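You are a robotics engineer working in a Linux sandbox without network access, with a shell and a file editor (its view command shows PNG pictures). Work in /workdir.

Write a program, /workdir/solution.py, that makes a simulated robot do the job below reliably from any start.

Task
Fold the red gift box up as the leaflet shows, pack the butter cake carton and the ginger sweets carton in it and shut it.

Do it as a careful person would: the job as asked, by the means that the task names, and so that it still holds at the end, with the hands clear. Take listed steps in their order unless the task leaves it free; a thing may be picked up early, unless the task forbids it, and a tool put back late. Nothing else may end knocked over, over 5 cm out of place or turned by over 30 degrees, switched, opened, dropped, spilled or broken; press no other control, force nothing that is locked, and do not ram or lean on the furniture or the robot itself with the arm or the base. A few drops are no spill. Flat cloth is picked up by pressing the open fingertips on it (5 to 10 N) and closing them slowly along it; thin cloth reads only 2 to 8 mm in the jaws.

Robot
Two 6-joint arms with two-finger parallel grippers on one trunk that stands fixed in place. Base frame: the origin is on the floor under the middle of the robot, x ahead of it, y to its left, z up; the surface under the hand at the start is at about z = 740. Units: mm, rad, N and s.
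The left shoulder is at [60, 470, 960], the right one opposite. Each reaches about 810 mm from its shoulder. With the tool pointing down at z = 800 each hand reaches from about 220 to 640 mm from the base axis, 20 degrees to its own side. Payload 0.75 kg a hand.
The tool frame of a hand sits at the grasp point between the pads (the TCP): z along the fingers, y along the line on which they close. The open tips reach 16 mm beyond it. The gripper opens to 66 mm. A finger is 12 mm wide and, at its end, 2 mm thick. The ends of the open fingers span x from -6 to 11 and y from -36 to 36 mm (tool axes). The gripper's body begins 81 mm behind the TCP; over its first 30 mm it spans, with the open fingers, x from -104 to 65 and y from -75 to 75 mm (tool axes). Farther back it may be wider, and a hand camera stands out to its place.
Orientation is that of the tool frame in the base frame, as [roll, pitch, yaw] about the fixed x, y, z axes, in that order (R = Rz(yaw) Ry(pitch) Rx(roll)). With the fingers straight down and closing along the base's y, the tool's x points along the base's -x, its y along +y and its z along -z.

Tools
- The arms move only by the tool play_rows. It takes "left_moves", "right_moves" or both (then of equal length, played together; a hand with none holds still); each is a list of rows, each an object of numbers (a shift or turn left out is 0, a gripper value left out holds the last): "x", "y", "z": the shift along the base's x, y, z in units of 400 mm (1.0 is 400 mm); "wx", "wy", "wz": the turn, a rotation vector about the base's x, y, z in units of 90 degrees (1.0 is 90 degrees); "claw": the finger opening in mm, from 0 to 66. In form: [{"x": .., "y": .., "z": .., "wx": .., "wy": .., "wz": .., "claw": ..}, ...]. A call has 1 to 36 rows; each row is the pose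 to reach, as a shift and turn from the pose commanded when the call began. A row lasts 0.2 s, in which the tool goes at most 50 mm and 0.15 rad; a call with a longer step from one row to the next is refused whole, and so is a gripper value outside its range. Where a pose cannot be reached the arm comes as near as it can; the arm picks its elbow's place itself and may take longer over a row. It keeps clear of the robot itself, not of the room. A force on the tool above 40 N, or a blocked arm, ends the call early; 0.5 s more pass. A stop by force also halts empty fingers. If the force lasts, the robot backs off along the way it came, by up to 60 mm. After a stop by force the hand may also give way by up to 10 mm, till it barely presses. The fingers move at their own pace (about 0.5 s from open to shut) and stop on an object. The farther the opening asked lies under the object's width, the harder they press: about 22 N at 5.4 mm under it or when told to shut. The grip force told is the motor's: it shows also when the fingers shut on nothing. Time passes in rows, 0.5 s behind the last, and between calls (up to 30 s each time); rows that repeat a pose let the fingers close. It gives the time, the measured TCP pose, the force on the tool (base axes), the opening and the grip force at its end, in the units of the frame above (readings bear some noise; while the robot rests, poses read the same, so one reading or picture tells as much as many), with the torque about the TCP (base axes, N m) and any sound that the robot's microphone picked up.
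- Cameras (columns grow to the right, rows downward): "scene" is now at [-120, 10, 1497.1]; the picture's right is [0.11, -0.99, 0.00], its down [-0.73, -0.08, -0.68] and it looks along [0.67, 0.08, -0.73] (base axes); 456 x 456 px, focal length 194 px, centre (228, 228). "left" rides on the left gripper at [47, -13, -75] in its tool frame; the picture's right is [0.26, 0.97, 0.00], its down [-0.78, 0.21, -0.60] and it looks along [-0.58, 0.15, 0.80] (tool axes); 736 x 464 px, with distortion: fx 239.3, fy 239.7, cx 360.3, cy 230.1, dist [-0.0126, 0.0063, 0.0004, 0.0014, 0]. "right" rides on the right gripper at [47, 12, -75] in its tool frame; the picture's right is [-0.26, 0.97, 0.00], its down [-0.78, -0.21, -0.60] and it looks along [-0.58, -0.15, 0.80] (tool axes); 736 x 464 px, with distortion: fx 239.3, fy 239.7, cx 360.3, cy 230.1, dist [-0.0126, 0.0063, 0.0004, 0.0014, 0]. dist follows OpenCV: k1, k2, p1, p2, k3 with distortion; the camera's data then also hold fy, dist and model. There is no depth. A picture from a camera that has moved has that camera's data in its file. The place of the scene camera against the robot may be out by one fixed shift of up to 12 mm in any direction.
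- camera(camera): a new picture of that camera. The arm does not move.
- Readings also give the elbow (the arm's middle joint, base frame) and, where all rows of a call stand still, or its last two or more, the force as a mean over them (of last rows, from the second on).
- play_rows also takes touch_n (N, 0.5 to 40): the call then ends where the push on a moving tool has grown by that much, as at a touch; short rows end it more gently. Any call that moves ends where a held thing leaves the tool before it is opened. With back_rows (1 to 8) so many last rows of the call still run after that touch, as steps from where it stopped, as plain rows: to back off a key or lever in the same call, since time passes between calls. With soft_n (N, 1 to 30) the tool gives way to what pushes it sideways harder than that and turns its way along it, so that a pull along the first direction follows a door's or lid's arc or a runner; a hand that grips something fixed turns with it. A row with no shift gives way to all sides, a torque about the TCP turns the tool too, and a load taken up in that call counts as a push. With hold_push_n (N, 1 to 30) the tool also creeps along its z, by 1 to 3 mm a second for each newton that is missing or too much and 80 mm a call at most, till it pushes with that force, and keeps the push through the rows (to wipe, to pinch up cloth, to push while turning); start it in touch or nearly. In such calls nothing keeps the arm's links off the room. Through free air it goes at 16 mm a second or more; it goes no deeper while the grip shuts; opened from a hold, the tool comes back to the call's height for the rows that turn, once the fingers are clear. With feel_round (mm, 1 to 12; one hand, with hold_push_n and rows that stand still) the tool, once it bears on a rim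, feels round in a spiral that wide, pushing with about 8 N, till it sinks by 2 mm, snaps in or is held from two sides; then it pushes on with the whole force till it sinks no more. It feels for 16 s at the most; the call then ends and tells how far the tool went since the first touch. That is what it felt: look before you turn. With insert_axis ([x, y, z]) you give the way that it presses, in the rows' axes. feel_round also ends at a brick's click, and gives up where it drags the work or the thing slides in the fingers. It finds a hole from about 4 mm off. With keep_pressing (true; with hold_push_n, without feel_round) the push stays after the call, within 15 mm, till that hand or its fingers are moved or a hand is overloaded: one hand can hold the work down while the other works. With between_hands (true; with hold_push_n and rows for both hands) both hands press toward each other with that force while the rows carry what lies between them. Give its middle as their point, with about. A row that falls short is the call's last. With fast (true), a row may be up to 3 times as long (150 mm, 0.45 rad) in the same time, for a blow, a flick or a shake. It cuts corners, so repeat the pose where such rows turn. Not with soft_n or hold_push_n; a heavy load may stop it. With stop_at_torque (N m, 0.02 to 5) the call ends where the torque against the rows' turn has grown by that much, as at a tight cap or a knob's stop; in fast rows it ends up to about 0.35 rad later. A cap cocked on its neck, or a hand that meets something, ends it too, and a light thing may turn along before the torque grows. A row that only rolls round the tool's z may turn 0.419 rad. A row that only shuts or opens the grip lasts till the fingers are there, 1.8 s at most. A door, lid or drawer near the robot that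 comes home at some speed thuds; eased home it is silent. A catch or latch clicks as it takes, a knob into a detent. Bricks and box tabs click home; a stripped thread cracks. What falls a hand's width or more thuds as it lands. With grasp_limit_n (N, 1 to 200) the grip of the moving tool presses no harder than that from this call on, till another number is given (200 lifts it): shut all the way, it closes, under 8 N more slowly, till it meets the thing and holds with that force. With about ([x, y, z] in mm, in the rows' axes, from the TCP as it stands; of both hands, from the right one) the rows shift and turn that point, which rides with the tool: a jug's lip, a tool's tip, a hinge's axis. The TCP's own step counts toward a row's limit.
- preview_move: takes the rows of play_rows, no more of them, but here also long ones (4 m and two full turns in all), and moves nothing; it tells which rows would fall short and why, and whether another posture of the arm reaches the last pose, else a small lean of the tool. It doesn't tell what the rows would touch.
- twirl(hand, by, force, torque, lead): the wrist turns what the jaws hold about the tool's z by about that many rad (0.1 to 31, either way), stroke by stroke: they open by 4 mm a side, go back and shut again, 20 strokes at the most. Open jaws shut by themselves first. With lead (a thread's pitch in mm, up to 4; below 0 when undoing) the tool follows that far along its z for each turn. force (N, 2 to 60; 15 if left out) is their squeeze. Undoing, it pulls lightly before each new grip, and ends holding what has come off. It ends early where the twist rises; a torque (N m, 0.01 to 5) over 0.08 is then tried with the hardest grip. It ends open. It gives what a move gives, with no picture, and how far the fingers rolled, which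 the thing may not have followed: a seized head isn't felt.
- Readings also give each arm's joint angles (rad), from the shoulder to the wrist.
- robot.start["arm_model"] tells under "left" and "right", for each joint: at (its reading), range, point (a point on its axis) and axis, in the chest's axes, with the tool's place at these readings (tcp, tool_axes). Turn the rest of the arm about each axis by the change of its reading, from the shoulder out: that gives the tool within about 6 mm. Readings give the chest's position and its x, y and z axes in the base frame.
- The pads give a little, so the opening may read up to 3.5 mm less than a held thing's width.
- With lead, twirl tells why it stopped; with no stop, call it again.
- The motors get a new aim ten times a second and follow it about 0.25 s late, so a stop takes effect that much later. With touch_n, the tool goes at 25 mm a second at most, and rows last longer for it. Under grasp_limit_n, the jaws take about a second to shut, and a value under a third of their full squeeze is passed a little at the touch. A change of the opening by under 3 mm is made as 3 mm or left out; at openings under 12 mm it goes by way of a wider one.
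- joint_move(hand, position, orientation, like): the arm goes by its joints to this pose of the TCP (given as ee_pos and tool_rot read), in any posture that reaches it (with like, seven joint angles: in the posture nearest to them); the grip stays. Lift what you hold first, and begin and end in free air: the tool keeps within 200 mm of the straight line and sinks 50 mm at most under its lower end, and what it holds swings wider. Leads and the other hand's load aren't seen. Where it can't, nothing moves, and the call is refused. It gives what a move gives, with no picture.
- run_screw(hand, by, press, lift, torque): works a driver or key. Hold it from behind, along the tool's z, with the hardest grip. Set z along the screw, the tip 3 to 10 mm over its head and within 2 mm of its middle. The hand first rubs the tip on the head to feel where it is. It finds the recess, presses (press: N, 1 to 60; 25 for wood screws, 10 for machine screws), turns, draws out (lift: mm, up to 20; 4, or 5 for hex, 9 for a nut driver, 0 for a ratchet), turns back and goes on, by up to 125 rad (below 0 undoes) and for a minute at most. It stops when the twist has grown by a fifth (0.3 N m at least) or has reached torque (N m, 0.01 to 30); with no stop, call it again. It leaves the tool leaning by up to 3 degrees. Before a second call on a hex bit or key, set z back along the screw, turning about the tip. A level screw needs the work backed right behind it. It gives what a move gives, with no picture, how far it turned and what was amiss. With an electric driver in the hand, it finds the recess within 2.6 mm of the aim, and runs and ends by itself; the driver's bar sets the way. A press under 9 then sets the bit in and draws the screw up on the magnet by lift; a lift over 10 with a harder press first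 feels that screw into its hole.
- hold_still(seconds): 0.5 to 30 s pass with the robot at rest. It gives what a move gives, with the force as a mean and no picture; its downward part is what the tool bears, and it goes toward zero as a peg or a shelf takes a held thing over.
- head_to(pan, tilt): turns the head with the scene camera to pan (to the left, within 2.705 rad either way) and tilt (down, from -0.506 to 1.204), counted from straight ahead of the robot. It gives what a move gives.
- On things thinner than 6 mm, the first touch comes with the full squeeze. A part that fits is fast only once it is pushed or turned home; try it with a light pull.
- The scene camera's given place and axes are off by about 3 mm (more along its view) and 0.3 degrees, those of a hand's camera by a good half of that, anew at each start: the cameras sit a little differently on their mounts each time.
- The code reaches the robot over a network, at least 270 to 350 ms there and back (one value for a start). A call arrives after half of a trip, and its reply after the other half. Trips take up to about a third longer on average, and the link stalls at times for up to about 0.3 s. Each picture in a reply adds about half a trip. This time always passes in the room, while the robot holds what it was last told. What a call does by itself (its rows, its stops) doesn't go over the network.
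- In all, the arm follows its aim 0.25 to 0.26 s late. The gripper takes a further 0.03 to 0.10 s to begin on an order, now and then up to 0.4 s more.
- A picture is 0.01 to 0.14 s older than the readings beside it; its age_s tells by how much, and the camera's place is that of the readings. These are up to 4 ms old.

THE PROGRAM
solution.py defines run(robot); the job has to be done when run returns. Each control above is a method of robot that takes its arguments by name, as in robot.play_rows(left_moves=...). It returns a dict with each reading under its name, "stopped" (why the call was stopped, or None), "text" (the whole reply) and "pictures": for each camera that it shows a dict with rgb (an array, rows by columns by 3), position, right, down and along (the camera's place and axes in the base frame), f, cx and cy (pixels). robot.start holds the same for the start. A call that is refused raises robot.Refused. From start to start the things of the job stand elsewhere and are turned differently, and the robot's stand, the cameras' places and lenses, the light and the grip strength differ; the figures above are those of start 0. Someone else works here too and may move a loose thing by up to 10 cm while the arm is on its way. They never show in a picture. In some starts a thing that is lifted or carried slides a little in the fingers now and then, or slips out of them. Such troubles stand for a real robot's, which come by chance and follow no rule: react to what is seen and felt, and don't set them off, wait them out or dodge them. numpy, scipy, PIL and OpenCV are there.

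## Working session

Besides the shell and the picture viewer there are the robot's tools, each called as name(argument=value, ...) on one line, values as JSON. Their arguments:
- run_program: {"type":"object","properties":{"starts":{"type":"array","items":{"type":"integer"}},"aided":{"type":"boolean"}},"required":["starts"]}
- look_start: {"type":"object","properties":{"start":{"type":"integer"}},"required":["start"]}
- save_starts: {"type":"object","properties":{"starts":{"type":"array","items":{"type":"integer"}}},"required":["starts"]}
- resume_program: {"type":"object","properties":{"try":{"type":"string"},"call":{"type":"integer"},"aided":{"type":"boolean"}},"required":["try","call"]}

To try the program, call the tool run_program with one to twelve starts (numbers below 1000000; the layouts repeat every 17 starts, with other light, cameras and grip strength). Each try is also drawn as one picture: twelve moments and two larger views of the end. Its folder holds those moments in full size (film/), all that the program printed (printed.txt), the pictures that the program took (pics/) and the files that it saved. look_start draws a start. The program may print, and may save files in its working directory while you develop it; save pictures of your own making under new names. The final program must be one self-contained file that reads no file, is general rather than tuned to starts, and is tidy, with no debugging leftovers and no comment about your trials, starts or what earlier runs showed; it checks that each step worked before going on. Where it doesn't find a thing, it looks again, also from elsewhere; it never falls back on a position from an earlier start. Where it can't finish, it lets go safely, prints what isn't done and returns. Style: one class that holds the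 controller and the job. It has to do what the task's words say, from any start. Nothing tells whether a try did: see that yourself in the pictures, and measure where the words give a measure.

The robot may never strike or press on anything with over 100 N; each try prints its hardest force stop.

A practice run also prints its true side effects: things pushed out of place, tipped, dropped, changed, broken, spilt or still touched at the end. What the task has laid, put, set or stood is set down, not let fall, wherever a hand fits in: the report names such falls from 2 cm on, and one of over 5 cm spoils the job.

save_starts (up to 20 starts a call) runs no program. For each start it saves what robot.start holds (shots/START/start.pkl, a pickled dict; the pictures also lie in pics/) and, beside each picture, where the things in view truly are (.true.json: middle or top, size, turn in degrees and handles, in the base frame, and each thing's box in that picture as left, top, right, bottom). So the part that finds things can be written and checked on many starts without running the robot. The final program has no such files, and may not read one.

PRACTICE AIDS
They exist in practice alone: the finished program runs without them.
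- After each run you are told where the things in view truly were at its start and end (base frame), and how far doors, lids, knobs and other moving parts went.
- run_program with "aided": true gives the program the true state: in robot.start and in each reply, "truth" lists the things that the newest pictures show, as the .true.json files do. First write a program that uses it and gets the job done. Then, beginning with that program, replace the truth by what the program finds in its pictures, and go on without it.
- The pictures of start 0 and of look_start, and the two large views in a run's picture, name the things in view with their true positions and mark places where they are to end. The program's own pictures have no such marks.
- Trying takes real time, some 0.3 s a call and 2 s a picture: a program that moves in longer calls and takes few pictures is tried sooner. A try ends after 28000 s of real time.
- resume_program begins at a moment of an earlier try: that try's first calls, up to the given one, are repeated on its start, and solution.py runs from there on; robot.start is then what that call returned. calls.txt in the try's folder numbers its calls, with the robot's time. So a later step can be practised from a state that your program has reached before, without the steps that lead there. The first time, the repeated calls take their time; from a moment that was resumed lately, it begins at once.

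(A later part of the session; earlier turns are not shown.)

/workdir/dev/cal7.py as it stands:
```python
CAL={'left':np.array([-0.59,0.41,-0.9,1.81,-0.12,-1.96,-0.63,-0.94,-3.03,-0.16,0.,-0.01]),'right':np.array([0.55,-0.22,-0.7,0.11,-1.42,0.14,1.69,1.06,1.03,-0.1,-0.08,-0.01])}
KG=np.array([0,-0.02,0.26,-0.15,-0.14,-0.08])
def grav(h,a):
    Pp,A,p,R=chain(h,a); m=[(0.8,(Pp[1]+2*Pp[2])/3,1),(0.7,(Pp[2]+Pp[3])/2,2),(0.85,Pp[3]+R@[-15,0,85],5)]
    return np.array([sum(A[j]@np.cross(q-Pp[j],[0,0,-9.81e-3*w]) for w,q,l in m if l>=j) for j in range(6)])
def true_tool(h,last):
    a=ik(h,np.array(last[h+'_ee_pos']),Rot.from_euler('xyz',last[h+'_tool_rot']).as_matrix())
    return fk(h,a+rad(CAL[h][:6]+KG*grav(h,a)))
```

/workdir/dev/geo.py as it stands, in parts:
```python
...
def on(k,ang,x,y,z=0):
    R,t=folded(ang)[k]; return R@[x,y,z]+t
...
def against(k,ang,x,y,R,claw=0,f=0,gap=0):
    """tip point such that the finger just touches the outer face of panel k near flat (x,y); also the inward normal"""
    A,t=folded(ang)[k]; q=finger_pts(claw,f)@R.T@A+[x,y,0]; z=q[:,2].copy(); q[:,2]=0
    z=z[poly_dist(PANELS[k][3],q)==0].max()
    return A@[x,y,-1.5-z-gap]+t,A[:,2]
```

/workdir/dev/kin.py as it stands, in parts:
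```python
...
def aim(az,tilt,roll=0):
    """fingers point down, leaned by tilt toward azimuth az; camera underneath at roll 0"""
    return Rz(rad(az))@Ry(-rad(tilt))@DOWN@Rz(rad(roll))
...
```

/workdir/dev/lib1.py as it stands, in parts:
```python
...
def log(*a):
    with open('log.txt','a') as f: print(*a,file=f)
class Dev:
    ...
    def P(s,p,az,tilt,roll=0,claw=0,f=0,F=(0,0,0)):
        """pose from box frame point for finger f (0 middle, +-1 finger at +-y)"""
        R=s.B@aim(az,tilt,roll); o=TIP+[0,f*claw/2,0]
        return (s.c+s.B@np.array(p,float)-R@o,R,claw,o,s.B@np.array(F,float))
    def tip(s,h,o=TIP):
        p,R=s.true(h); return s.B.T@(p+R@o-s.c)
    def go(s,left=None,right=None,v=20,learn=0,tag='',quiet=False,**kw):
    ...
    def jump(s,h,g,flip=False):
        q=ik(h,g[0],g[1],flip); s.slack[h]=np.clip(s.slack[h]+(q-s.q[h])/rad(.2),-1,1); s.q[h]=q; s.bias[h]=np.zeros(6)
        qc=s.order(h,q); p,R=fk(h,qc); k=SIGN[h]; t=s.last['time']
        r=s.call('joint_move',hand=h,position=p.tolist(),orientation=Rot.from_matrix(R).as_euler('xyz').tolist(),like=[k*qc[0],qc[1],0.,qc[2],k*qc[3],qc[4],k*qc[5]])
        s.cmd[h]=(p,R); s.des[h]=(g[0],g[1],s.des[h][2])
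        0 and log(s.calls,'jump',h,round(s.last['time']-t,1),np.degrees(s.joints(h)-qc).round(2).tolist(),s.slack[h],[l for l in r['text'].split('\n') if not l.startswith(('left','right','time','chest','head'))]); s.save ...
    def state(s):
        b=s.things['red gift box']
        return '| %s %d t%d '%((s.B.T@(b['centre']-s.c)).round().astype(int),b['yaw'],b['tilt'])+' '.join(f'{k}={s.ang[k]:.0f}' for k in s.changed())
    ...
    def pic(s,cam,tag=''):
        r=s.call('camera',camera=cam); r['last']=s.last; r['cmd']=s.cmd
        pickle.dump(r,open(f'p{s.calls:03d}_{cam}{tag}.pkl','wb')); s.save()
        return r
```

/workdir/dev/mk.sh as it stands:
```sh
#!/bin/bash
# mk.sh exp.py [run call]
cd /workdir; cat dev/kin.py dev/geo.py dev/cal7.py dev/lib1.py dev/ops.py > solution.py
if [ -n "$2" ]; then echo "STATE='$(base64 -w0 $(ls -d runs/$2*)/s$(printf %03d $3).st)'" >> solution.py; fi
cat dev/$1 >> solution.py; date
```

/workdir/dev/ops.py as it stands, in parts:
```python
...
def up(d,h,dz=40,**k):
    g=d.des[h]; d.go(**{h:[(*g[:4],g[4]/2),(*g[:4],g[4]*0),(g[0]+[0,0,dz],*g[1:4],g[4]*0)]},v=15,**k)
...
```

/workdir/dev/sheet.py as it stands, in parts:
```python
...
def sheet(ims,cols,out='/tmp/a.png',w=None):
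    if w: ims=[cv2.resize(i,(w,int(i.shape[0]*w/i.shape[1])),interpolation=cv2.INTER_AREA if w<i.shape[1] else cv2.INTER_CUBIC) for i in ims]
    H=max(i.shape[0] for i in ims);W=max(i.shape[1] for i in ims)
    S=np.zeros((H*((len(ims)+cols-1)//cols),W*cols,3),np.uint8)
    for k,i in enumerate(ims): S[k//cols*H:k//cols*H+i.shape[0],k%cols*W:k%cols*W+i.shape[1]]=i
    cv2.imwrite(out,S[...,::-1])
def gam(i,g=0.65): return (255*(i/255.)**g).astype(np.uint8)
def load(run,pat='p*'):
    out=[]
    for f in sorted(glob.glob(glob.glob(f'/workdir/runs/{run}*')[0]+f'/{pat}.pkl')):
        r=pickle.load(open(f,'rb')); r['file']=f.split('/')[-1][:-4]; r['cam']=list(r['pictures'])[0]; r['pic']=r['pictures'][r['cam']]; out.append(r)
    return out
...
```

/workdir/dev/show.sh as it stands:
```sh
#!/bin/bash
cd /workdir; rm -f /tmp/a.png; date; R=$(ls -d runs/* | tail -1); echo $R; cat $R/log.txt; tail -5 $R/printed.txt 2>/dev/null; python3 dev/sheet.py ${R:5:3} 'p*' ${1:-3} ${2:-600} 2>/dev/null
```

resume_program(try="033_start7", call=114, aided=true)

```text
start 7: the program ran to its end; ended at 247 s after 7 calls; force stops 1, the hardest at 46 N; side effects: month box is still touched; month box right side is still touched; month box left roll is still touched; picture: runs/039_start7/film.png
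truly, at the start (base frame, mm): red gift box middle [339.0, 1.0, 741.0], turned -92.0 degrees; butter cake carton middle [371.0, 411.0, 750.0], turned -48.0 degrees; red gift box inside top [343.0, 1.0, 743.0], turned -92.0 degrees; ginger sweets carton middle [403.0, -257.0, 749.0], turned -180.0 degrees; red gift box right outer wall middle [334.0, -124.0, 741.0], turned to -0.0 degrees (shut 90.0, open 0.0); red gift box right wall top middle [333.0, -158.0, 741.0], turned to 0.0 degrees (shut 90.0, open 0.0); red gift box right back ear middle [421.0, -117.0, 741.0], turned to 0.0 degrees (shut 90.0, open 0.0); red gift box right front ear middle [248.0, -110.0, 741.0], turned to -0.0 degrees (shut 90.0, open 0.0); red gift box right inner wall middle [331.0, -193.0, 741.0], turned to 0.0 degrees (shut 90.0, open 0.0); red gift box back wall middle [427.0, -2.0, 741.0], turned to -0.0 degrees (shut 90.0, open 0.0); red gift box front wall middle [251.0, 5.0, 741.0], turned to 0.0 degrees (shut 90.0, open 0.0); red gift box left outer wall middle [344.0, 126.0, 741.0], turned to -0.0 degrees (shut 90.0, open 0.0); red gift box left wall top middle [345.0, 161.0, 741.0], turned to 0.0 degrees (shut 90.0, open 0.0); red gift box left inner wall middle [346.0, 195.0, 741.0], turned to 0.0 degrees (shut 90.0, open 0.0); red gift box left front ear middle [257.0, 120.0, 741.0], turned to -0.0 degrees (shut 90.0, open 0.0); red gift box right lid wing middle [510.0, -111.0, 741.0], turned to 0.0 degrees (shut 90.0, open 0.0)
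truly, at the end (base frame, mm): red gift box middle [393.0, 37.0, 741.0], turned -99.0 degrees; butter cake carton middle [371.0, 411.0, 750.0], turned -48.0 degrees; red gift box inside top [396.0, 36.0, 743.0], turned -99.0 degrees; ginger sweets carton middle [403.0, -257.0, 749.0], turned -180.0 degrees; red gift box left wall top middle [406.0, 123.0, 805.0], turned to 71.4 degrees (shut 90.0, open 0.0); red gift box left inner wall middle [401.0, 90.0, 800.0], turned to 27.5 degrees (shut 90.0, open 0.0); red gift box right outer wall middle [373.0, -87.0, 741.0], turned to -0.0 degrees (shut 90.0, open 0.0); red gift box left outer wall middle [407.0, 128.0, 773.0], turned to 92.7 degrees (shut 90.0, open 0.0); red gift box left front ear middle [368.0, 125.0, 775.0], turned to 106.2 degrees (shut 90.0, open 0.0); red gift box left back ear middle [443.0, 113.0, 775.0], turned to 105.0 degrees (shut 90.0, open 0.0); red gift box right back ear middle [441.0, -86.0, 770.0], turned to -13.4 degrees (shut 90.0, open 0.0); red gift box right wall top middle [368.0, -121.0, 742.0], turned to 0.2 degrees (shut 90.0, open 0.0); red gift box right front ear middle [310.0, -66.0, 771.0], turned to -10.3 degrees (shut 90.0, open 0.0); red gift box back wall middle [454.0, 27.0, 773.0], turned to 79.9 degrees (shut 90.0, open 0.0); red gift box left lid wing middle [498.0, 127.0, 854.0], turned to -5.7 degrees (shut 90.0, open 0.0); red gift box front wall middle [332.0, 46.0, 772.0], turned to 80.7 degrees (shut 90.0, open 0.0)
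truly, parts that move: red gift box right outer wall turns from 90 (shut) to 0 (open) degrees: -0 at the start, -0 to -0 on the way, -0 at the end; red gift box right wall top turns from 90 (shut) to 0 (open) degrees: 0 at the start, 0 to 0.2 on the way, 0.2 at the end; red gift box right back ear turns from 90 (shut) to 0 (open) degrees: 0 at the start, -13.5 to 0 on the way, -13.4 at the end; red gift box right front ear turns from 90 (shut) to 0 (open) degrees: -0 at the start, -10.3 to -0 on the way, -10.3 at the end; red gift box right inner wall turns from 90 (shut) to 0 (open) degrees: 0 at the start, 0 to 0 on the way, -0 at the end; red gift box back wall turns from 90 (shut) to 0 (open) degrees: -0 at the start, -0 to 80.3 on the way, 79.9 at the end; red gift box front wall turns from 90 (shut) to 0 (open) degrees: 0 at the start, 0 to 81.1 on the way, 80.7 at the end; red gift box left outer wall turns from 90 (shut) to 0 (open) degrees: -0 at the start, -0 to 92.7 on the way, 92.7 at the end
```

```bash
cd /workdir && dev/show.sh 1 700
```

```text
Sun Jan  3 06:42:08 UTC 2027
runs/039_start7
116 90 L [-77.7  -0.7  83.6] e [ 0.2 -0.7 -0.9] F [-2 -8  9] | [0 0 1] -99 t0 F=81 B=80 lfe=90 rfe=-10 lbe=90 rbe=-13 lo=90 lt=16 li=54 lw=-6
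117 6 L [-71.5  -3.   77.5] e [ 2.5 -3.  -2.5] F [-4 -8 12] | [0 0 1] -99 t0 lfe=93 lbe=92 lt=22 li=72
118 12 L [-65.5  -3.   73.4] e [ 6.5 -3.  -0.6] F [-2 -9 20] | [0 0 1] -99 t0 lfe=104 lbe=102 lo=92 lt=69 li=36
119 18 L [-65.2  -2.9  73.1] e [ 6.8 -2.9 -0.9] F [-4 -5 27] | [0 0 1] -99 t0 lfe=104 lt=71 li=35
120 24 L [-64.8  -3.   72.7] e [ 7.2 -3.  -1.3] F [-4 -3 36] | [0 0 1] -99 t0 lfe=105 lbe=103 lt=73 li=29
!! ['stopped in row 2 (left hand): the force on the tool passed its limit at 46 N (the readings are from after the ']
```

```bash
cd /workdir && cat > dev/e25.py <<'E'
def run(robot):
    d=Dev(robot); P=d.P
    I=lambda x,z,N,H=0:P([x,0,z],0,77,0,40,F=(H,0,-N))
    def V(b,t,N=0,gap=0,r=38,dp=(0,0,0)):
        p,n=against('li',{'lo':90,'lt':80,'li':b},-163.1-r,0,aim(180,t,180),30,gap=gap); return P(p+dp,180,t,180,30,F=N*n)
    d.go(left=I(-66,74,14,0),tag='iron')
    up(d,'right',70,quiet=True)
    d.go(right=P([120,-20,130],107,3,-180,30),quiet=True); d.jump('right',P([100,-10,130],180,30,180,30))
    d.go(right=[V(10,30,gap=20,dp=(40,0,0)),V(10,30,gap=3)],v=20,tag='near')
    d.go(right=[V(30,30,2),V(50,35,2),V(70,42,3)],v=6,tag=70)
    d.go(right=[V(80,45,3)],v=4,tag=80)
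    d.go(right=[V(90,45,3)],v=4,tag=90)
    d.go(right=[V(92,45,6)],left=I(-66,74,14,2),v=4,tag=92)
    d.go(right=[V(92,45,9)],left=I(-66,74,19,3),v=4,tag=92)
    d.go(right=[V(85,45,2),V(60,45)],left=I(-66,74,12,0),v=6,tag='off')
    d.go(left=[I(-66,74,5),I(-66,90,0)],v=8,tag='off')
E
dev/mk.sh e25.py 039 118 && python3 dev/fake.py
```

```text
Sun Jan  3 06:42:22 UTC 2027
126 {'l.f+/r.f+': (2, 1), 'l.f-/r.f-': (1, 0)}
127 {'l.f+/r.f+': (1, 0), 'l.f-/r.f-': (1, 0)}
128 {'l.f+/r.f+': (2, 0), 'l.f-/r.f-': (1, 0)}
129 {'l.f+/r.f+': (2, 0), 'l.f-/r.f-': (1, 0)}
130 {'l.f+/r.f+': (8, 0), 'l.f-/r.f-': (5, 0)}
ok []
```

```bash
cd /workdir && sed -i 's/0,77,0,40/0,77,0,66/; s/180),30,gap/180),0,gap/; s/180,t,180,30/180,t,180,0/; s/-180,30)/-180,0)/; s/180,30,180,30/180,30,180,0/' dev/e25.py && dev/mk.sh e25.py 039 118 && python3 dev/fake.py
```

```text
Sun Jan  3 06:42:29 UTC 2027
ok []
```

resume_program(try="039_start7", call=118, aided=true)

```text
start 7: the program ran to its end; ended at 266 s after 12 calls; force stops 0; side effects: month box left inner is still touched; month box lid is still touched; picture: runs/040_start7/film.png
truly, at the start (base frame, mm): red gift box middle [339.0, 1.0, 741.0], turned -92.0 degrees; butter cake carton middle [371.0, 411.0, 750.0], turned -48.0 degrees; red gift box inside top [343.0, 1.0, 743.0], turned -92.0 degrees; ginger sweets carton middle [403.0, -257.0, 749.0], turned -180.0 degrees; red gift box right outer wall middle [334.0, -124.0, 741.0], turned to -0.0 degrees (shut 90.0, open 0.0); red gift box right wall top middle [333.0, -158.0, 741.0], turned to 0.0 degrees (shut 90.0, open 0.0); red gift box right back ear middle [421.0, -117.0, 741.0], turned to 0.0 degrees (shut 90.0, open 0.0); red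 gift box right front ear middle [248.0, -110.0, 741.0], turned to -0.0 degrees (shut 90.0, open 0.0); red gift box right inner wall middle [331.0, -193.0, 741.0], turned to 0.0 degrees (shut 90.0, open 0.0); red gift box back wall middle [427.0, -2.0, 741.0], turned to -0.0 degrees (shut 90.0, open 0.0); red gift box front wall middle [251.0, 5.0, 741.0], turned to 0.0 degrees (shut 90.0, open 0.0); red gift box left outer wall middle [344.0, 126.0, 741.0], turned to -0.0 degrees (shut 90.0, open 0.0); red gift box left wall top middle [345.0, 161.0, 741.0], turned to 0.0 degrees (shut 90.0, open 0.0); red gift box left inner wall middle [346.0, 195.0, 741.0], turned to 0.0 degrees (shut 90.0, open 0.0); red gift box left front ear middle [257.0, 120.0, 741.0], turned to -0.0 degrees (shut 90.0, open 0.0); red gift box right lid wing middle [510.0, -111.0, 741.0], turned to 0.0 degrees (shut 90.0, open 0.0)
truly, at the end (base frame, mm): red gift box middle [394.0, 39.0, 741.0], turned -98.0 degrees; butter cake carton middle [371.0, 411.0, 750.0], turned -48.0 degrees; red gift box inside top [398.0, 38.0, 743.0], turned -98.0 degrees; ginger sweets carton middle [403.0, -257.0, 749.0], turned -180.0 degrees; red gift box left inner wall middle [404.0, 110.0, 783.0], turned to 85.4 degrees (shut 90.0, open 0.0); red gift box left wall top middle [407.0, 131.0, 806.0], turned to 60.5 degrees (shut 90.0, open 0.0); red gift box left outer wall middle [407.0, 132.0, 773.0], turned to 87.8 degrees (shut 90.0, open 0.0); red gift box left front ear middle [370.0, 133.0, 775.0], turned to 89.0 degrees (shut 90.0, open 0.0); red gift box left back ear middle [442.0, 123.0, 775.0], turned to 89.0 degrees (shut 90.0, open 0.0); red gift box front wall middle [333.0, 47.0,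 772.0], turned to 81.3 degrees (shut 90.0, open 0.0); red gift box back wall middle [454.0, 30.0, 773.0], turned to 81.3 degrees (shut 90.0, open 0.0); red gift box left lid wing middle [499.0, 130.0, 853.0], turned to -5.7 degrees (shut 90.0, open 0.0); red gift box lid middle [483.0, 26.0, 853.0], turned to -16.7 degrees (shut 90.0, open 0.0); red gift box right front ear middle [313.0, -66.0, 771.0], turned to -10.3 degrees (shut 90.0, open 0.0); red gift box right outer wall middle [376.0, -85.0, 742.0], turned to 0.0 degrees (shut 90.0, open 0.0); red gift box right back ear middle [444.0, -84.0, 770.0], turned to -13.4 degrees (shut 90.0, open 0.0)
truly, parts that move: red gift box right outer wall turns from 90 (shut) to 0 (open) degrees: -0 at the start, -0 to -0 on the way, 0 at the end; red gift box right wall top turns from 90 (shut) to 0 (open) degrees: 0 at the start, 0 to 0.2 on the way, 0.2 at the end; red gift box right back ear turns from 90 (shut) to 0 (open) degrees: 0 at the start, -13.5 to 0 on the way, -13.4 at the end; red gift box right front ear turns from 90 (shut) to 0 (open) degrees: -0 at the start, -10.3 to -0 on the way, -10.3 at the end; red gift box right inner wall turns from 90 (shut) to 0 (open) degrees: 0 at the start, 0 to 0 on the way, -0 at the end; red gift box back wall turns from 90 (shut) to 0 (open) degrees: -0 at the start, -0 to 81.9 on the way, 81.3 at the end; red gift box front wall turns from 90 (shut) to 0 (open) degrees: 0 at the start, 0 to 81.9 on the way, 81.3 at the end; red gift box left outer wall turns from 90 (shut) to 0 (open) degrees: -0 at the start, -0 to 92.2 on the way, 87.8 at the end
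```

```bash
cd /workdir && dev/show.sh 1 700
```

```text
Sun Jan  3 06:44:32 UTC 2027
runs/040_start7
119 iron L [-65.9   3.4  73.1] e [ 0.1  3.4 -0.9] F [-1 -2 22] | [ 0 -1  1] -98 t0 lfe=98 lbe=101 lo=91 lt=72 li=32
123 near R [-47.5  -0.   69.5] e [ 1.1 -0.  -3.2] F [19 -9  2] | [ 0 -1  1] -98 t0 L=-12 lfe=100 lt=74 li=31
124 70 R [-66.3  -0.4  38.6] e [-1.6 -0.4  4.2] F [1 2 9] | [ 0 -1  1] -98 t0 B=80 lfe=96 lbe=96 lt=68 li=84
125 80 R [-69.6   1.3  32.3] e [0.2 1.3 0.9] F [ 5  0 10] | [ 0 -1  1] -98 t0 L=-21 lfe=94 lbe=94 li=94
126 90 R [-75.    2.   30.6] e [0.2 2.  1.5] F [ 24 -11  10] | [-1  1  1] -98 t0 L=-25 lfe=92 lbe=93 lo=90 li=100
127 92 L [-67.7   4.7  73.4] e [-1.7  4.7 -0.6] F [-9 -2 23] R [-77.6  -3.   27.5] e [-1.3 -3.  -1.3] F [ 24 -10   8] | [-1  1  1] -98 t0 B=81 L=-19 li=104
128 92 L [-67.6   4.8  73.4] e [-1.6  4.8 -0.6] F [-13  -4  31] R [-78.5  -5.5  26.6] e [-2.3 -5.5 -2.2] F [16 -2  5] | [-1  1  1] -98 t0 L=-17 lfe=92 lt=69 li=106
129 off L [-67.5   4.8  73.3] e [-1.5  4.8 -0.7] F [-5 -5 21] R [-60.4  -4.   29.3] e [ 0.3 -4.  -8.6] F [-15   8  -8] | [-1  1  1] -98 t0 F=82 B=82
130 off L [-66.2  -1.7  85.5] e [-0.2 -1.7 -4.5] F [  3  10 -10] | [-2  2  1] -98 t0 lfe=89 lbe=89 lo=88 lt=60 li=85
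```

```bash
cd /workdir && cat dev/cam.py dev/flat.py dev/sheet.py; ls runs/004*/ runs/005*/ runs/003*/ | head -80
```

```text
import numpy as np, cv2
from kin import *
def cam_pose(p):
    R=np.array([p['right'],p['down'],p['along']]).T; u,_,v=np.linalg.svd(R); return np.array(p['position'],float),u@v
def proj_cam(p,v):
    z=np.maximum(v[...,2],1e-3); x=v[...,0]/z; y=v[...,1]/z
    if 'dist' in p:
        k1,k2,p1,p2,k3=p['dist']; r=np.minimum(x*x+y*y,9); g=1+r*(k1+r*(k2+r*k3))
        x,y=x*g+2*p1*x*y+p2*(r+2*x*x),y*g+p1*(r+2*y*y)+2*p2*x*y
    return np.stack([p['cx']+p['f']*x,p['cy']+p.get('fy',p['f'])*y],-1)
def proj(p,X,pose=None):
    c,R=pose or cam_pose(p); return proj_cam(p,(X-c)@R)
def rectify(p,c,yaw,pose=None,s=2,x=(-240,240),y=(-135,300),z=742.5,off=0):
    gx,gy=np.meshgrid(np.arange(x[0],x[1],1/s),np.arange(y[1],y[0],-1/s))
    X=np.stack([gx,gy,0*gx],-1)@Rz(yaw).T+[c[0],c[1],z]
    uv=(proj(p,X,pose)+off).astype(np.float32)
    return cv2.remap(p['rgb'],uv[...,0],uv[...,1],cv2.INTER_CUBIC)
from cam import *; from sheet import *
from scipy.ndimage import map_coordinates
HALF=[(11,-119.5),(90,-119.5),(90,-117),(118,-115),(141,-103),(141,-63),(137,-58),(137,-56.5),(156.3,-56.5),(156.3,-53),(163,-53),(223,-51),(223,51),(163,53),(156.3,53),(156.3,56.5),(137,56.5),(137,58),(141,63),(141,103),(118,115),(90,117),(90,122),(100,126),(115,137),(127,151),(135,166),(135,202),(82,220),(82,229),(77,229),(77,265),(72,278),(59,283)]
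def samples(half,step=4):
    P=np.array(half+[(-x,y) for x,y in half[::-1]],float)
    pts=[];nr=[];seg=[]
    for k,(a,b) in enumerate(zip(P[:-1],P[1:])):
        L=np.linalg.norm(b-a)
        if L<8: continue
        n=max(1,int((L-4)/step)); d=(b-a)/L
        for t in (np.arange(n)+.5)/n: pts.append(a+d*(2+t*(L-4))); nr.append([d[1],-d[0]]); seg.append(k)
    return np.array(pts),np.array(nr),np.array(seg)
def edge_search(p,uv,n,rng):
    im=p['rgb'].astype(np.float32)
    t=np.arange(-rng-3,rng+3.01,0.5)
    S=(uv[:,None]+n[:,None]*t[None,:,None]).astype(np.float32)
    C=cv2.remap(im,S[...,0],S[...,1],cv2.INTER_LINEAR,borderValue=0)
    red=(C[...,0]-C[...,1])/(C[...,0]+C[...,1]+20)
    isred=red>0.3; wood=(red<0.2)&(C[...,1]>45)
    ok=isred[:,:-12]&isred[:,2:-10]&wood[:,12:]&wood[:,10:-2]
    g=(C[:,7:-5,1]-C[:,5:-7,1])
    sc=np.where(ok,g,-1); k=sc.argmax(1); i=np.arange(len(k)); good=sc[i,k]>0
    idx=k[:,None]+np.arange(1,12); G=C[i[:,None],idx,1]; 
    fr=((G-G[:,:1])/(G[:,-1:]-G[:,:1]+1e-6)).clip(-.2,1.2)
    off=t[k+6]+(5.5-fr.sum(1))*0.5
    return off,good
def fit(p,c,yaw,half,pose=None,zt=742.6,zb=740.2,rngs=(16,10,6,4,3,3)):
    pts,nr,seg=samples(half); B=Rz(yaw)
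    X0=np.c_[pts,0*pts[:,0]]@B.T+[c[0],c[1],zt]; N=np.c_[nr,0*nr[:,0]]@B.T; T=np.cross([0,0,1],N)
    c0,R0=cam_pose(p); cc,R=pose or (c0,R0)
    for rng in rngs:
        X=X0.copy(); X[((cc-X)*N).sum(1)>0,2]=zb
        uv=proj(p,X,(cc,R)); tt=proj(p,X+T,(cc,R))-uv; n=np.c_[tt[:,1],-tt[:,0]]; n/=np.linalg.norm(n,axis=1)[:,None]+1e-9
        sc=((proj(p,X+N,(cc,R))-uv)*n).sum(1); n*=np.sign(sc)[:,None]; sc=abs(sc)
        vis=((X-cc)@R[:,2]>20)&(uv[:,0]>3)&(uv[:,0]<p['rgb'].shape[1]-3)&(uv[:,1]>3)&(uv[:,1]<p['rgb'].shape[0]-3)
        off,good=edge_search(p,np.where(vis[:,None],uv,0),n,rng); good&=vis
        tgt=uv+n*off[:,None]
        for it in range(4):
            f=lambda d:((proj(p,X[good],(cc+d[:3],rotmat(d[3:])@R))-tgt[good])*n[good]).sum(1)
            r=f(np.zeros(6)); e=np.array([.1]*3+[1e-3]*3); J=np.array([(f(np.eye(6)[k]*e)-r)/e[k] for k in range(6)]).T
            w=1/(1+(r/max(0.7,rng/4))**2)
            W=np.diag([1/400]*3+[1/0.01]*3); d0=np.r_[cc-c0,rotvec(R@R0.T)]
            H=J.T@(J*w[:,None])+W
            d=-np.linalg.solve(H,J.T@(w*r)+W@d0); cc=cc+d[:3]; R=rotmat(d[3:])@R
    return (cc,R),dict(good=good,res=-f(np.zeros(6))/sc[good],px=f(np.zeros(6)),sc=sc[good],cov=np.linalg.inv(H))
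if __name__=='__main__':
    L=load('004'); acc=[]
    for r in L[1:-1]:
        pose,i=fit(r['pic'],[339,1.3],rad(-92.1),HALF)
        p=dict(r['pic']); im=rectify(p,[339,1.3],rad(-92.1),pose,s=4).astype(np.float32)
        gx,gy=np.meshgrid(np.arange(-240,240,1/4),np.arange(300,-135,-1/4)); cb=Rz(rad(-92.1)).T@(pose[0]-[339,1.3,742])
        dist=np.sqrt((gx-cb[0])**2+(gy-cb[1])**2+cb[2]**2); w=(cb[2]/dist**2*200)**6
        w*=cv2.erode((im[...,0]>70).astype(np.uint8),np.ones((41,41)))+1e-6*(im[...,0]>0)
        acc=[im*w[...,None],w] if not acc else [acc[0]+im*w[...,None],acc[1]+w]
        print(r['file'],i['good'].sum(),i['px'].std().round(2),end=' | ')
    A=acc[0]+acc[0][:,::-1];w=acc[1]+acc[1][:,::-1]
    i=gam((A/(w[...,None]+1e-30)).clip(0,255))[:,960:].copy()
    cv2.polylines(i,[np.array([(x*4,(300-y)*4) for x,y in HALF]).astype(np.int32)],False,(0,0,255),1)
    sheet([i[:870],i[870:]],2)
import sys,glob,pickle,numpy as np,cv2
def sheet(ims,cols,out='/tmp/a.png',w=None):
    if w: ims=[cv2.resize(i,(w,int(i.shape[0]*w/i.shape[1])),interpolation=cv2.INTER_AREA if w<i.shape[1] else cv2.INTER_CUBIC) for i in ims]
    H=max(i.shape[0] for i in ims);W=max(i.shape[1] for i in ims)
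    S=np.zeros((H*((len(ims)+cols-1)//cols),W*cols,3),np.uint8)
    for k,i in enumerate(ims): S[k//cols*H:k//cols*H+i.shape[0],k%cols*W:k%cols*W+i.shape[1]]=i
    cv2.imwrite(out,S[...,::-1])
def gam(i,g=0.65): return (255*(i/255.)**g).astype(np.uint8)
def load(run,pat='p*'):
    out=[]
    for f in sorted(glob.glob(glob.glob(f'/workdir/runs/{run}*')[0]+f'/{pat}.pkl')):
        r=pickle.load(open(f,'rb')); r['file']=f.split('/')[-1][:-4]; r['cam']=list(r['pictures'])[0]; r['pic']=r['pictures'][r['cam']]; out.append(r)
    return out
if __name__=='__main__':
    ims=[]
    for r in load(sys.argv[1],sys.argv[2]):
        i=gam(r['pic']['rgb'])
        if r['cam']=='scene':
            p=r['pic']; v=np.array([370,0,780])-p['position']; z=v@p['along']; u=int(p['cx']+p['f']*(v@p['right'])/z); w=int(p['cy']+p['f']*(v@p['down'])/z); a=int(p['f']*300/z); b=int(a*464/736)
            i=cv2.resize(i[max(0,w-b):w+b,max(0,u-a):u+a],(736,464),interpolation=cv2.INTER_CUBIC)
        i=i.copy(); cv2.putText(i,r['file'],(5,28),0,1,(255,255,0),2); ims.append(i)
    sheet(ims,int(sys.argv[3]),w=int(sys.argv[4]))
runs/003_start0/:
calls.txt
film
film.png
p01_left.pkl
p02_left.pkl
p03_left.pkl
p04_left.pkl
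p05_left.pkl
p06_left.pkl
p07_left.pkl
p08_scene.pkl
pics
printed.txt
solution.py

runs/004_start7/:
calls.txt
film
film.png
p01_scene.pkl
p02_left.pkl
p03_left.pkl
p04_left.pkl
p05_left.pkl
p06_left.pkl
p07_left.pkl
p08_left.pkl
p09_left.pkl
p10_left.pkl
p11_left.pkl
p12_left.pkl
p13_left.pkl
p14_left.pkl
p15_left.pkl
p16_right.pkl
p17_right.pkl
p18_right.pkl
p19_right.pkl
p20_right.pkl
p21_right.pkl
p22_right.pkl
p23_right.pkl
p24_right.pkl
p25_right.pkl
p26_right.pkl
p27_right.pkl
p28_right.pkl
p29_right.pkl
p30_scene.pkl
pics
printed.txt
solution.py

runs/005_start7/:
calls.txt
film
film.png
p01_left_w66.pkl
p02_right_w66.pkl
p03_left_w44.pkl
p04_right_w44.pkl
p05_left_w22.pkl
p06_right_w22.pkl
p07_left_w0.pkl
p08_right_w0.pkl
p09_right_side.pkl
p10_right_side.pkl
p11_right_side.pkl
p12_right_side.pkl
p13_right_side.pkl
p14_right_side.pkl
p15_right_side.pkl
p16_right_side.pkl
pics
printed.txt
solution.py
```

```bash
cd /workdir && cat > dev/e26.py <<'E'
def run(robot):
    d=Dev(robot); P=d.P
    I=lambda x,z,N,H=0:P([x,0,z],0,77,0,66,F=(H,0,-N))
    V=lambda x,z,N=0,c=0:P([x,-5,z],170,45,170,c,F=(-N,0,0))
    d.go(right=[V(-50,20,c=60)]*3,v=10,tag='look'); d.pic('right')
    d.go(right=[V(-60,24)]*2+[V(-78,24,3)],left=I(-68,75,6,2),v=6,tag='light')
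    d.go(right=[V(-80,24,7)]*2,left=I(-68,75,7,3),v=6,tag='push')
    d.go(right=[V(-80,24,12)]*2,left=I(-68,75,10,5),v=6,tag='push')
    d.go(right=[V(-80,24,12)]*2,left=I(-68,74,20,5),v=6,tag='press')
    d.go(right=[V(-80,24,18)]*2,left=I(-68,74,20,8),v=6,tag='press')
    d.go(right=[V(-79,24,3)]*2,left=I(-68,73,23,3),v=6,tag='press')
    d.go(right=[V(-50,20,c=60)]*3,left=I(-68,73,10,0),v=10,tag='look'); d.pic('right')
    d.go(left=[I(-66,74,5),I(-66,90,0)],v=8,tag='off')
E
dev/mk.sh e26.py 040 129 && python3 dev/fake.py
```

```text
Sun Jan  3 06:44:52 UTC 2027
132 {'l.f-/r.f-': (6, 5)}
133 {'l.f-/r.f-': (1, 0)}
134 {'l.f-/r.f-': (1, 0)}
135 {'l.f-/r.f-': (3, 0)}
136 {'l.f-/r.f-': (1, 0)}
137 {'l.cam/table': (1, 0)}
ok []
```

resume_program(try="040_start7", call=129, aided=true)

```text
start 7: the program ran to its end; ended at 274 s after 7 calls; force stops 1, the hardest at 40 N; side effects: month box left inner is still touched; month box left roll is still touched; picture: runs/041_start7/film.png
truly, at the start (base frame, mm): red gift box middle [339.0, 1.0, 741.0], turned -92.0 degrees; butter cake carton middle [371.0, 411.0, 750.0], turned -48.0 degrees; red gift box inside top [343.0, 1.0, 743.0], turned -92.0 degrees; ginger sweets carton middle [403.0, -257.0, 749.0], turned -180.0 degrees; red gift box right outer wall middle [334.0, -124.0, 741.0], turned to -0.0 degrees (shut 90.0, open 0.0); red gift box right wall top middle [333.0, -158.0, 741.0], turned to 0.0 degrees (shut 90.0, open 0.0); red gift box right back ear middle [421.0, -117.0, 741.0], turned to 0.0 degrees (shut 90.0, open 0.0); red gift box right front ear middle [248.0, -110.0, 741.0], turned to -0.0 degrees (shut 90.0, open 0.0); red gift box right inner wall middle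 [331.0, -193.0, 741.0], turned to 0.0 degrees (shut 90.0, open 0.0); red gift box back wall middle [427.0, -2.0, 741.0], turned to -0.0 degrees (shut 90.0, open 0.0); red gift box front wall middle [251.0, 5.0, 741.0], turned to 0.0 degrees (shut 90.0, open 0.0); red gift box left outer wall middle [344.0, 126.0, 741.0], turned to -0.0 degrees (shut 90.0, open 0.0); red gift box left wall top middle [345.0, 161.0, 741.0], turned to 0.0 degrees (shut 90.0, open 0.0); red gift box left inner wall middle [346.0, 195.0, 741.0], turned to 0.0 degrees (shut 90.0, open 0.0); red gift box left front ear middle [257.0, 120.0, 741.0], turned to -0.0 degrees (shut 90.0, open 0.0); red gift box right lid wing middle [510.0, -111.0, 741.0], turned to 0.0 degrees (shut 90.0, open 0.0)
truly, at the end (base frame, mm): red gift box middle [393.0, 55.0, 742.0], turned -102.0 degrees; butter cake carton middle [371.0, 411.0, 750.0], turned -48.0 degrees; ginger sweets carton middle [403.0, -257.0, 749.0], turned -180.0 degrees; red gift box left wall top middle [411.0, 145.0, 806.0], turned to 64.6 degrees (shut 90.0, open 0.0); red gift box left inner wall middle [408.0, 130.0, 779.0], turned to 92.8 degrees (shut 90.0, open 0.0); red gift box left outer wall middle [412.0, 147.0, 773.0], turned to 88.5 degrees (shut 90.0, open 0.0); red gift box left front ear middle [376.0, 151.0, 775.0], turned to 89.2 degrees (shut 90.0, open 0.0); red gift box left back ear middle [446.0, 136.0, 775.0], turned to 89.2 degrees (shut 90.0, open 0.0); red gift box front wall middle [333.0, 68.0, 772.0], turned to 82.1 degrees (shut 90.0, open 0.0); red gift box back wall middle [452.0, 43.0, 773.0], turned to 82.1 degrees (shut 90.0, open 0.0); red gift box left lid wing middle [502.0, 140.0, 853.0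], turned to -5.7 degrees (shut 90.0, open 0.0); red gift box lid middle [478.0, 37.0, 854.0], turned to -16.0 degrees (shut 90.0, open 0.0); red gift box right front ear middle [305.0, -44.0, 771.0], turned to -10.3 degrees (shut 90.0, open 0.0); red gift box tuck flap middle [511.0, 30.0, 930.0], turned to -0.0 degrees (shut 90.0, open 0.0); red gift box right outer wall middle [367.0, -67.0, 742.0], turned to -0.0 degrees (shut 90.0, open 0.0); red gift box right back ear middle [434.0, -70.0, 771.0], turned to -13.4 degrees (shut 90.0, open 0.0)
truly, parts that move: red gift box right outer wall turns from 90 (shut) to 0 (open) degrees: -0 at the start, -0 to -0 on the way, -0 at the end; red gift box right wall top turns from 90 (shut) to 0 (open) degrees: 0 at the start, 0 to 0.2 on the way, 0.2 at the end; red gift box right back ear turns from 90 (shut) to 0 (open) degrees: 0 at the start, -13.4 to 0 on the way, -13.4 at the end; red gift box right front ear turns from 90 (shut) to 0 (open) degrees: -0 at the start, -10.3 to -0 on the way, -10.3 at the end; red gift box right inner wall turns from 90 (shut) to 0 (open) degrees: 0 at the start, 0 to 0 on the way, 0 at the end; red gift box back wall turns from 90 (shut) to 0 (open) degrees: -0 at the start, -0 to 82.3 on the way, 82.1 at the end; red gift box front wall turns from 90 (shut) to 0 (open) degrees: 0 at the start, 0 to 82.2 on the way, 82.1 at the end; red gift box left outer wall turns from 90 (shut) to 0 (open) degrees: -0 at the start, -0 to 92.2 on the way, 88.5 at the end
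```

```bash
cd /workdir && dev/show.sh 2 736
```

```text
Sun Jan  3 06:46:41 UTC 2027
runs/041_start7
130 look R [-48.9   5.9  24.6] e [ 1.1 10.9  4.6] F [-11  11  -5] | [-1  1  1] -98 t0 lt=70 li=105
132 light L [-68.3   4.1  73.5] e [-0.3  4.1 -1.5] F [-1  6  6] R [-78.   -8.7  21.2] e [ 0.  -3.7 -2.8] F [19 -8  6] | [-1  1  1] -98 t0 lfe=91 lbe=90
133 push L [-69.    4.1  73.5] e [-1.   4.1 -1.5] F [-4  9  6] R [-79.7  -7.1  21.2] e [ 0.3 -2.1 -2.8] F [26 -8  8] | [-3  1  1] -98 t0 lfe=92 lbe=92
134 push L [-69.1   4.   73.4] e [-1.1  4.  -1.6] F [-8  3 12] R [-80.3  -6.6  22.3] e [-0.3 -1.6 -1.7] F [30 -7  7] | [-4  0  1] -98 t0 lt=69 li=106
135 press L [-69.1   4.1  73.2] e [-1.1  4.1 -0.8] F [-11   3  30] R [-80.6  -6.7  22.5] e [-0.6 -1.7 -1.5] F [29 -9  8] | [-4  0  1] -98 t0 
!! ['stopped in row 2 (right hand): the force on the tool passed its limit at 40 N (the readings are from after the']
```

```bash
cd /workdir && python3 - <<'E'
import sys; sys.path.insert(0,'dev')
from sheet import *
r=load('041')[0]; i=gam(r['pic']['rgb'],.5)[20:330,150:600]
r2=load('005','p1[02]*')
sheet([i]+[gam(r2[0]['pic']['rgb'],.6)],2,w=800)
E
```

```text
(no output)
```

View /tmp/a.png

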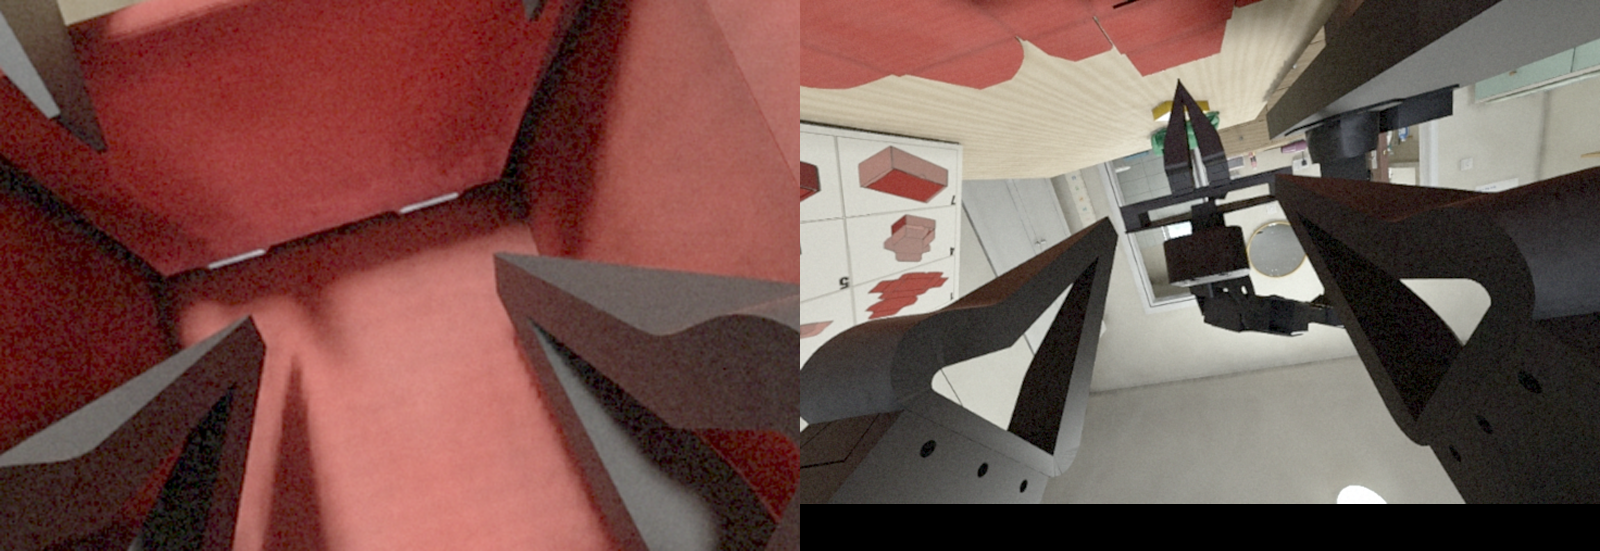

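```bash
cd /workdir && cat > dev/e26.py <<'E'
def run(robot):
    d=Dev(robot); P=d.P
    I=lambda x,z,N,H=0:P([x,0,z],0,77,0,66,F=(H,0,-N))
    V=lambda x,z,N=0,c=0:P([x,4,z],180,45,180,c,F=(-N,0,0))
    def G(r,l,tag):
        d.go(right=[r]*2,left=l,v=6,quiet=True); A=d.ang
        log(d.calls,tag,[A[k] for k in('lo','lt','li','F','B','lfe','lbe')],on('li',A,-223.4,0),d.tip('left'),d.tip('right'),d.state()[:20])
    G(V(-72,24),I(-68,75,8,1),'near')
    G(V(-78,24,4),I(-68,75,5,2),'touch')
    G(V(-79,24,4),I(-68,76,2,2),'light')
    G(V(-81,24,5),I(-68,77,0,2),'lighter')
    G(V(-81,24,5),I(-68,75,8,2),'8')
    G(V(-81,24,5),I(-68,75,15,2),'15')
    G(V(-80,24,2),I(-68,75,22,2),'22')
    G(V(-72,24,0),I(-68,75,22,0),'22 free')
    G(V(-68,24,0),I(-68,75,8,0),'8 free')
    G(V(-68,24,0),I(-68,76,3,0),'3 free')
    G(V(-68,24,0),I(-68,80,0,0),'0 free')
    G(V(-68,24,0),I(-68,86,0,0),'0 free')
E
dev/mk.sh e26.py 040 129 && python3 dev/fake.py
```

```text
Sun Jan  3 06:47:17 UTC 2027
134 {'l.f-/r.f-': (9, 0)}
137 {'l.cam/table': (6, 0)}
ok []
```

resume_program(try="040_start7", call=129, aided=true)

```text
start 7: the program ran to its end; ended at 280 s after 12 calls; force stops 0; side effects: month box left inner is still touched; picture: runs/042_start7/film.png
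truly, at the start (base frame, mm): red gift box middle [339.0, 1.0, 741.0], turned -92.0 degrees; butter cake carton middle [371.0, 411.0, 750.0], turned -48.0 degrees; red gift box inside top [343.0, 1.0, 743.0], turned -92.0 degrees; ginger sweets carton middle [403.0, -257.0, 749.0], turned -180.0 degrees; red gift box right outer wall middle [334.0, -124.0, 741.0], turned to -0.0 degrees (shut 90.0, open 0.0); red gift box right wall top middle [333.0, -158.0, 741.0], turned to 0.0 degrees (shut 90.0, open 0.0); red gift box right back ear middle [421.0, -117.0, 741.0], turned to 0.0 degrees (shut 90.0, open 0.0); red gift box right front ear middle [248.0, -110.0, 741.0], turned to -0.0 degrees (shut 90.0, open 0.0); red gift box right inner wall middle [331.0, -193.0, 741.0], turned to 0.0 degrees (shut 90.0, open 0.0); red gift box back wall middle [427.0, -2.0, 741.0], turned to -0.0 degrees (shut 90.0, open 0.0); red gift box front wall middle [251.0, 5.0, 741.0], turned to 0.0 degrees (shut 90.0, open 0.0); red gift box left outer wall middle [344.0, 126.0, 741.0], turned to -0.0 degrees (shut 90.0, open 0.0); red gift box left wall top middle [345.0, 161.0, 741.0], turned to 0.0 degrees (shut 90.0, open 0.0); red gift box left inner wall middle [346.0, 195.0, 741.0], turned to 0.0 degrees (shut 90.0, open 0.0); red gift box left front ear middle [257.0, 120.0, 741.0], turned to -0.0 degrees (shut 90.0, open 0.0); red gift box right lid wing middle [510.0, -111.0, 741.0], turned to 0.0 degrees (shut 90.0, open 0.0)
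truly, at the end (base frame, mm): red gift box middle [401.0, 59.0, 741.0], turned -98.0 degrees; butter cake carton middle [371.0, 411.0, 750.0], turned -48.0 degrees; ginger sweets carton middle [403.0, -257.0, 749.0], turned -180.0 degrees; red gift box left inner wall middle [413.0, 149.0, 809.0], turned to 60.7 degrees (shut 90.0, open 0.0); red gift box front wall middle [340.0, 67.0, 772.0], turned to 81.1 degrees (shut 90.0, open 0.0); red gift box left wall top middle [417.0, 180.0, 800.0], turned to 46.8 degrees (shut 90.0, open 0.0); red gift box left front ear middle [377.0, 153.0, 775.0], turned to 89.1 degrees (shut 90.0, open 0.0); red gift box back wall middle [465.0, 50.0, 772.0], turned to 75.7 degrees (shut 90.0, open 0.0); red gift box left back ear middle [453.0, 144.0, 777.0], turned to 86.5 degrees (shut 90.0, open 0.0); red gift box left outer wall middle [416.0, 166.0, 769.0], turned to 61.1 degrees (shut 90.0, open 0.0); red gift box left lid wing middle [516.0, 149.0, 849.0], turned to -5.7 degrees (shut 90.0, open 0.0); red gift box lid middle [500.0, 45.0, 850.0], turned to -15.9 degrees (shut 90.0, open 0.0); red gift box right outer wall middle [384.0, -65.0, 742.0], turned to 0.0 degrees (shut 90.0, open 0.0); red gift box right front ear middle [321.0, -46.0, 771.0], turned to -10.3 degrees (shut 90.0, open 0.0); red gift box right back ear middle [455.0, -64.0, 769.0], turned to -13.4 degrees (shut 90.0, open 0.0); red gift box tuck flap middle [541.0, 40.0, 922.0], turned to -0.0 degrees (shut 90.0, open 0.0)
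truly, parts that move: red gift box right outer wall turns from 90 (shut) to 0 (open) degrees: -0 at the start, -0 to -0 on the way, 0 at the end; red gift box right wall top turns from 90 (shut) to 0 (open) degrees: 0 at the start, 0 to 0 on the way, 0 at the end; red gift box right back ear turns from 90 (shut) to 0 (open) degrees: 0 at the start, -13.4 to 0 on the way, -13.4 at the end; red gift box right front ear turns from 90 (shut) to 0 (open) degrees: -0 at the start, -10.3 to -0 on the way, -10.3 at the end; red gift box right inner wall turns from 90 (shut) to 0 (open) degrees: 0 at the start, 0 to 0 on the way, 0 at the end; red gift box back wall turns from 90 (shut) to 0 (open) degrees: -0 at the start, -0 to 81.9 on the way, 75.7 at the end; red gift box front wall turns from 90 (shut) to 0 (open) degrees: 0 at the start, 0 to 82.1 on the way, 81.1 at the end; red gift box left outer wall turns from 90 (shut) to 0 (open) degrees: -0 at the start, -0 to 90.5 on the way, 61.1 at the end
```

```bash
cd /workdir && dev/show.sh 2 736
```

```text
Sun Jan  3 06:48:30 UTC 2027
runs/042_start7
130 near [89.0, 73.1, 93.5, 82.0, 81.8, 89.3, 89.3] [-72.9   0.    8.2] [-68.1   4.7  73.3] [-74.9   3.4  29.6] | [-2  5  1] -96 t0 
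131 touch [89.3, 73.4, 99.1, 82.1, 81.9, 89.5, 89.5] [-79.    0.    6.8] [-67.9   3.1  73.1] [-81.2  -0.2  24.8] | [-5  7  1] -95 t0 
132 light [88.8, 68.1, 93.5, 81.8, 81.7, 89.3, 89.3] [-68.1   0.   10.3] [-65.7  -1.3  73.4] [-82.1  -2.4  24.3] | [-15   6   2] -97 
133 lighter [88.1, 62.1, 88.3, 81.6, 81.6, 89.1, 89.1] [-58.    0.   16.4] [-65.4  -2.5  73.9] [-86.4  -3.1  26.3] | [-28   4   1] -98 
134 8 [88.1, 64.6, 85.6, 81.6, 81.6, 89.1, 89.1] [-57.7   0.   16.3] [-65.4  -2.4  72.8] [-86.4  -3.   26.3] | [-28   4   2] -98 
135 15 [88.2, 70.2, 79.7, 81.6, 81.6, 89.1, 89.1] [-57.1   0.   15.8] [-65.4  -2.3  72.2] [-86.4  -3.   26.2] | [-28   4   2] -98 
136 22 [88.4, 76.0, 73.3, 81.7, 81.7, 89.2, 89.2] [-56.3   0.   15.3] [-64.7  -2.1  71.6] [-85.   -3.3  24.8] | [-28   4   1] -98 
137 22 free [88.2, 76.7, 67.0, 81.8, 81.7, 89.1, 89.1] [-51.5   0.   18.8] [-64.7  -2.   71.4] [-75.   -5.7  19.6] | [-28   4   1] -98 
138 8 free [87.5, 70.8, 58.4, 81.2, 79.7, 89.1, 88.9] [-41.4   0.   30.9] [-65.5  -0.9  72.2] [-69.8  -2.1  19.1] | [-27   5   1] -98 
139 3 free [86.4, 62.8, 56.1, 81.1, 77.3, 89.1, 88.5] [-36.9   0.   42.1] [-67.8  -1.3  73.1] [-68.5   1.3  19.2] | [-28   5   1] -98 
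140 0 free [74.8, 46.9, 57.5, 81.1, 75.7, 89.1, 86.5] [-46.    0.   68.9] [-68.8  -1.2  77.6] [-66.7   3.   17.9] | [-23   5   1] -98 
141 0 free [61.2, 46.8, 60.7, 81.1, 75.7, 89.1, 86.5] [-62.4   0.   75. ] [-68.7  -0.9  82.9] [-66.7   3.   17.9] | [-23   5   1] -98 
```

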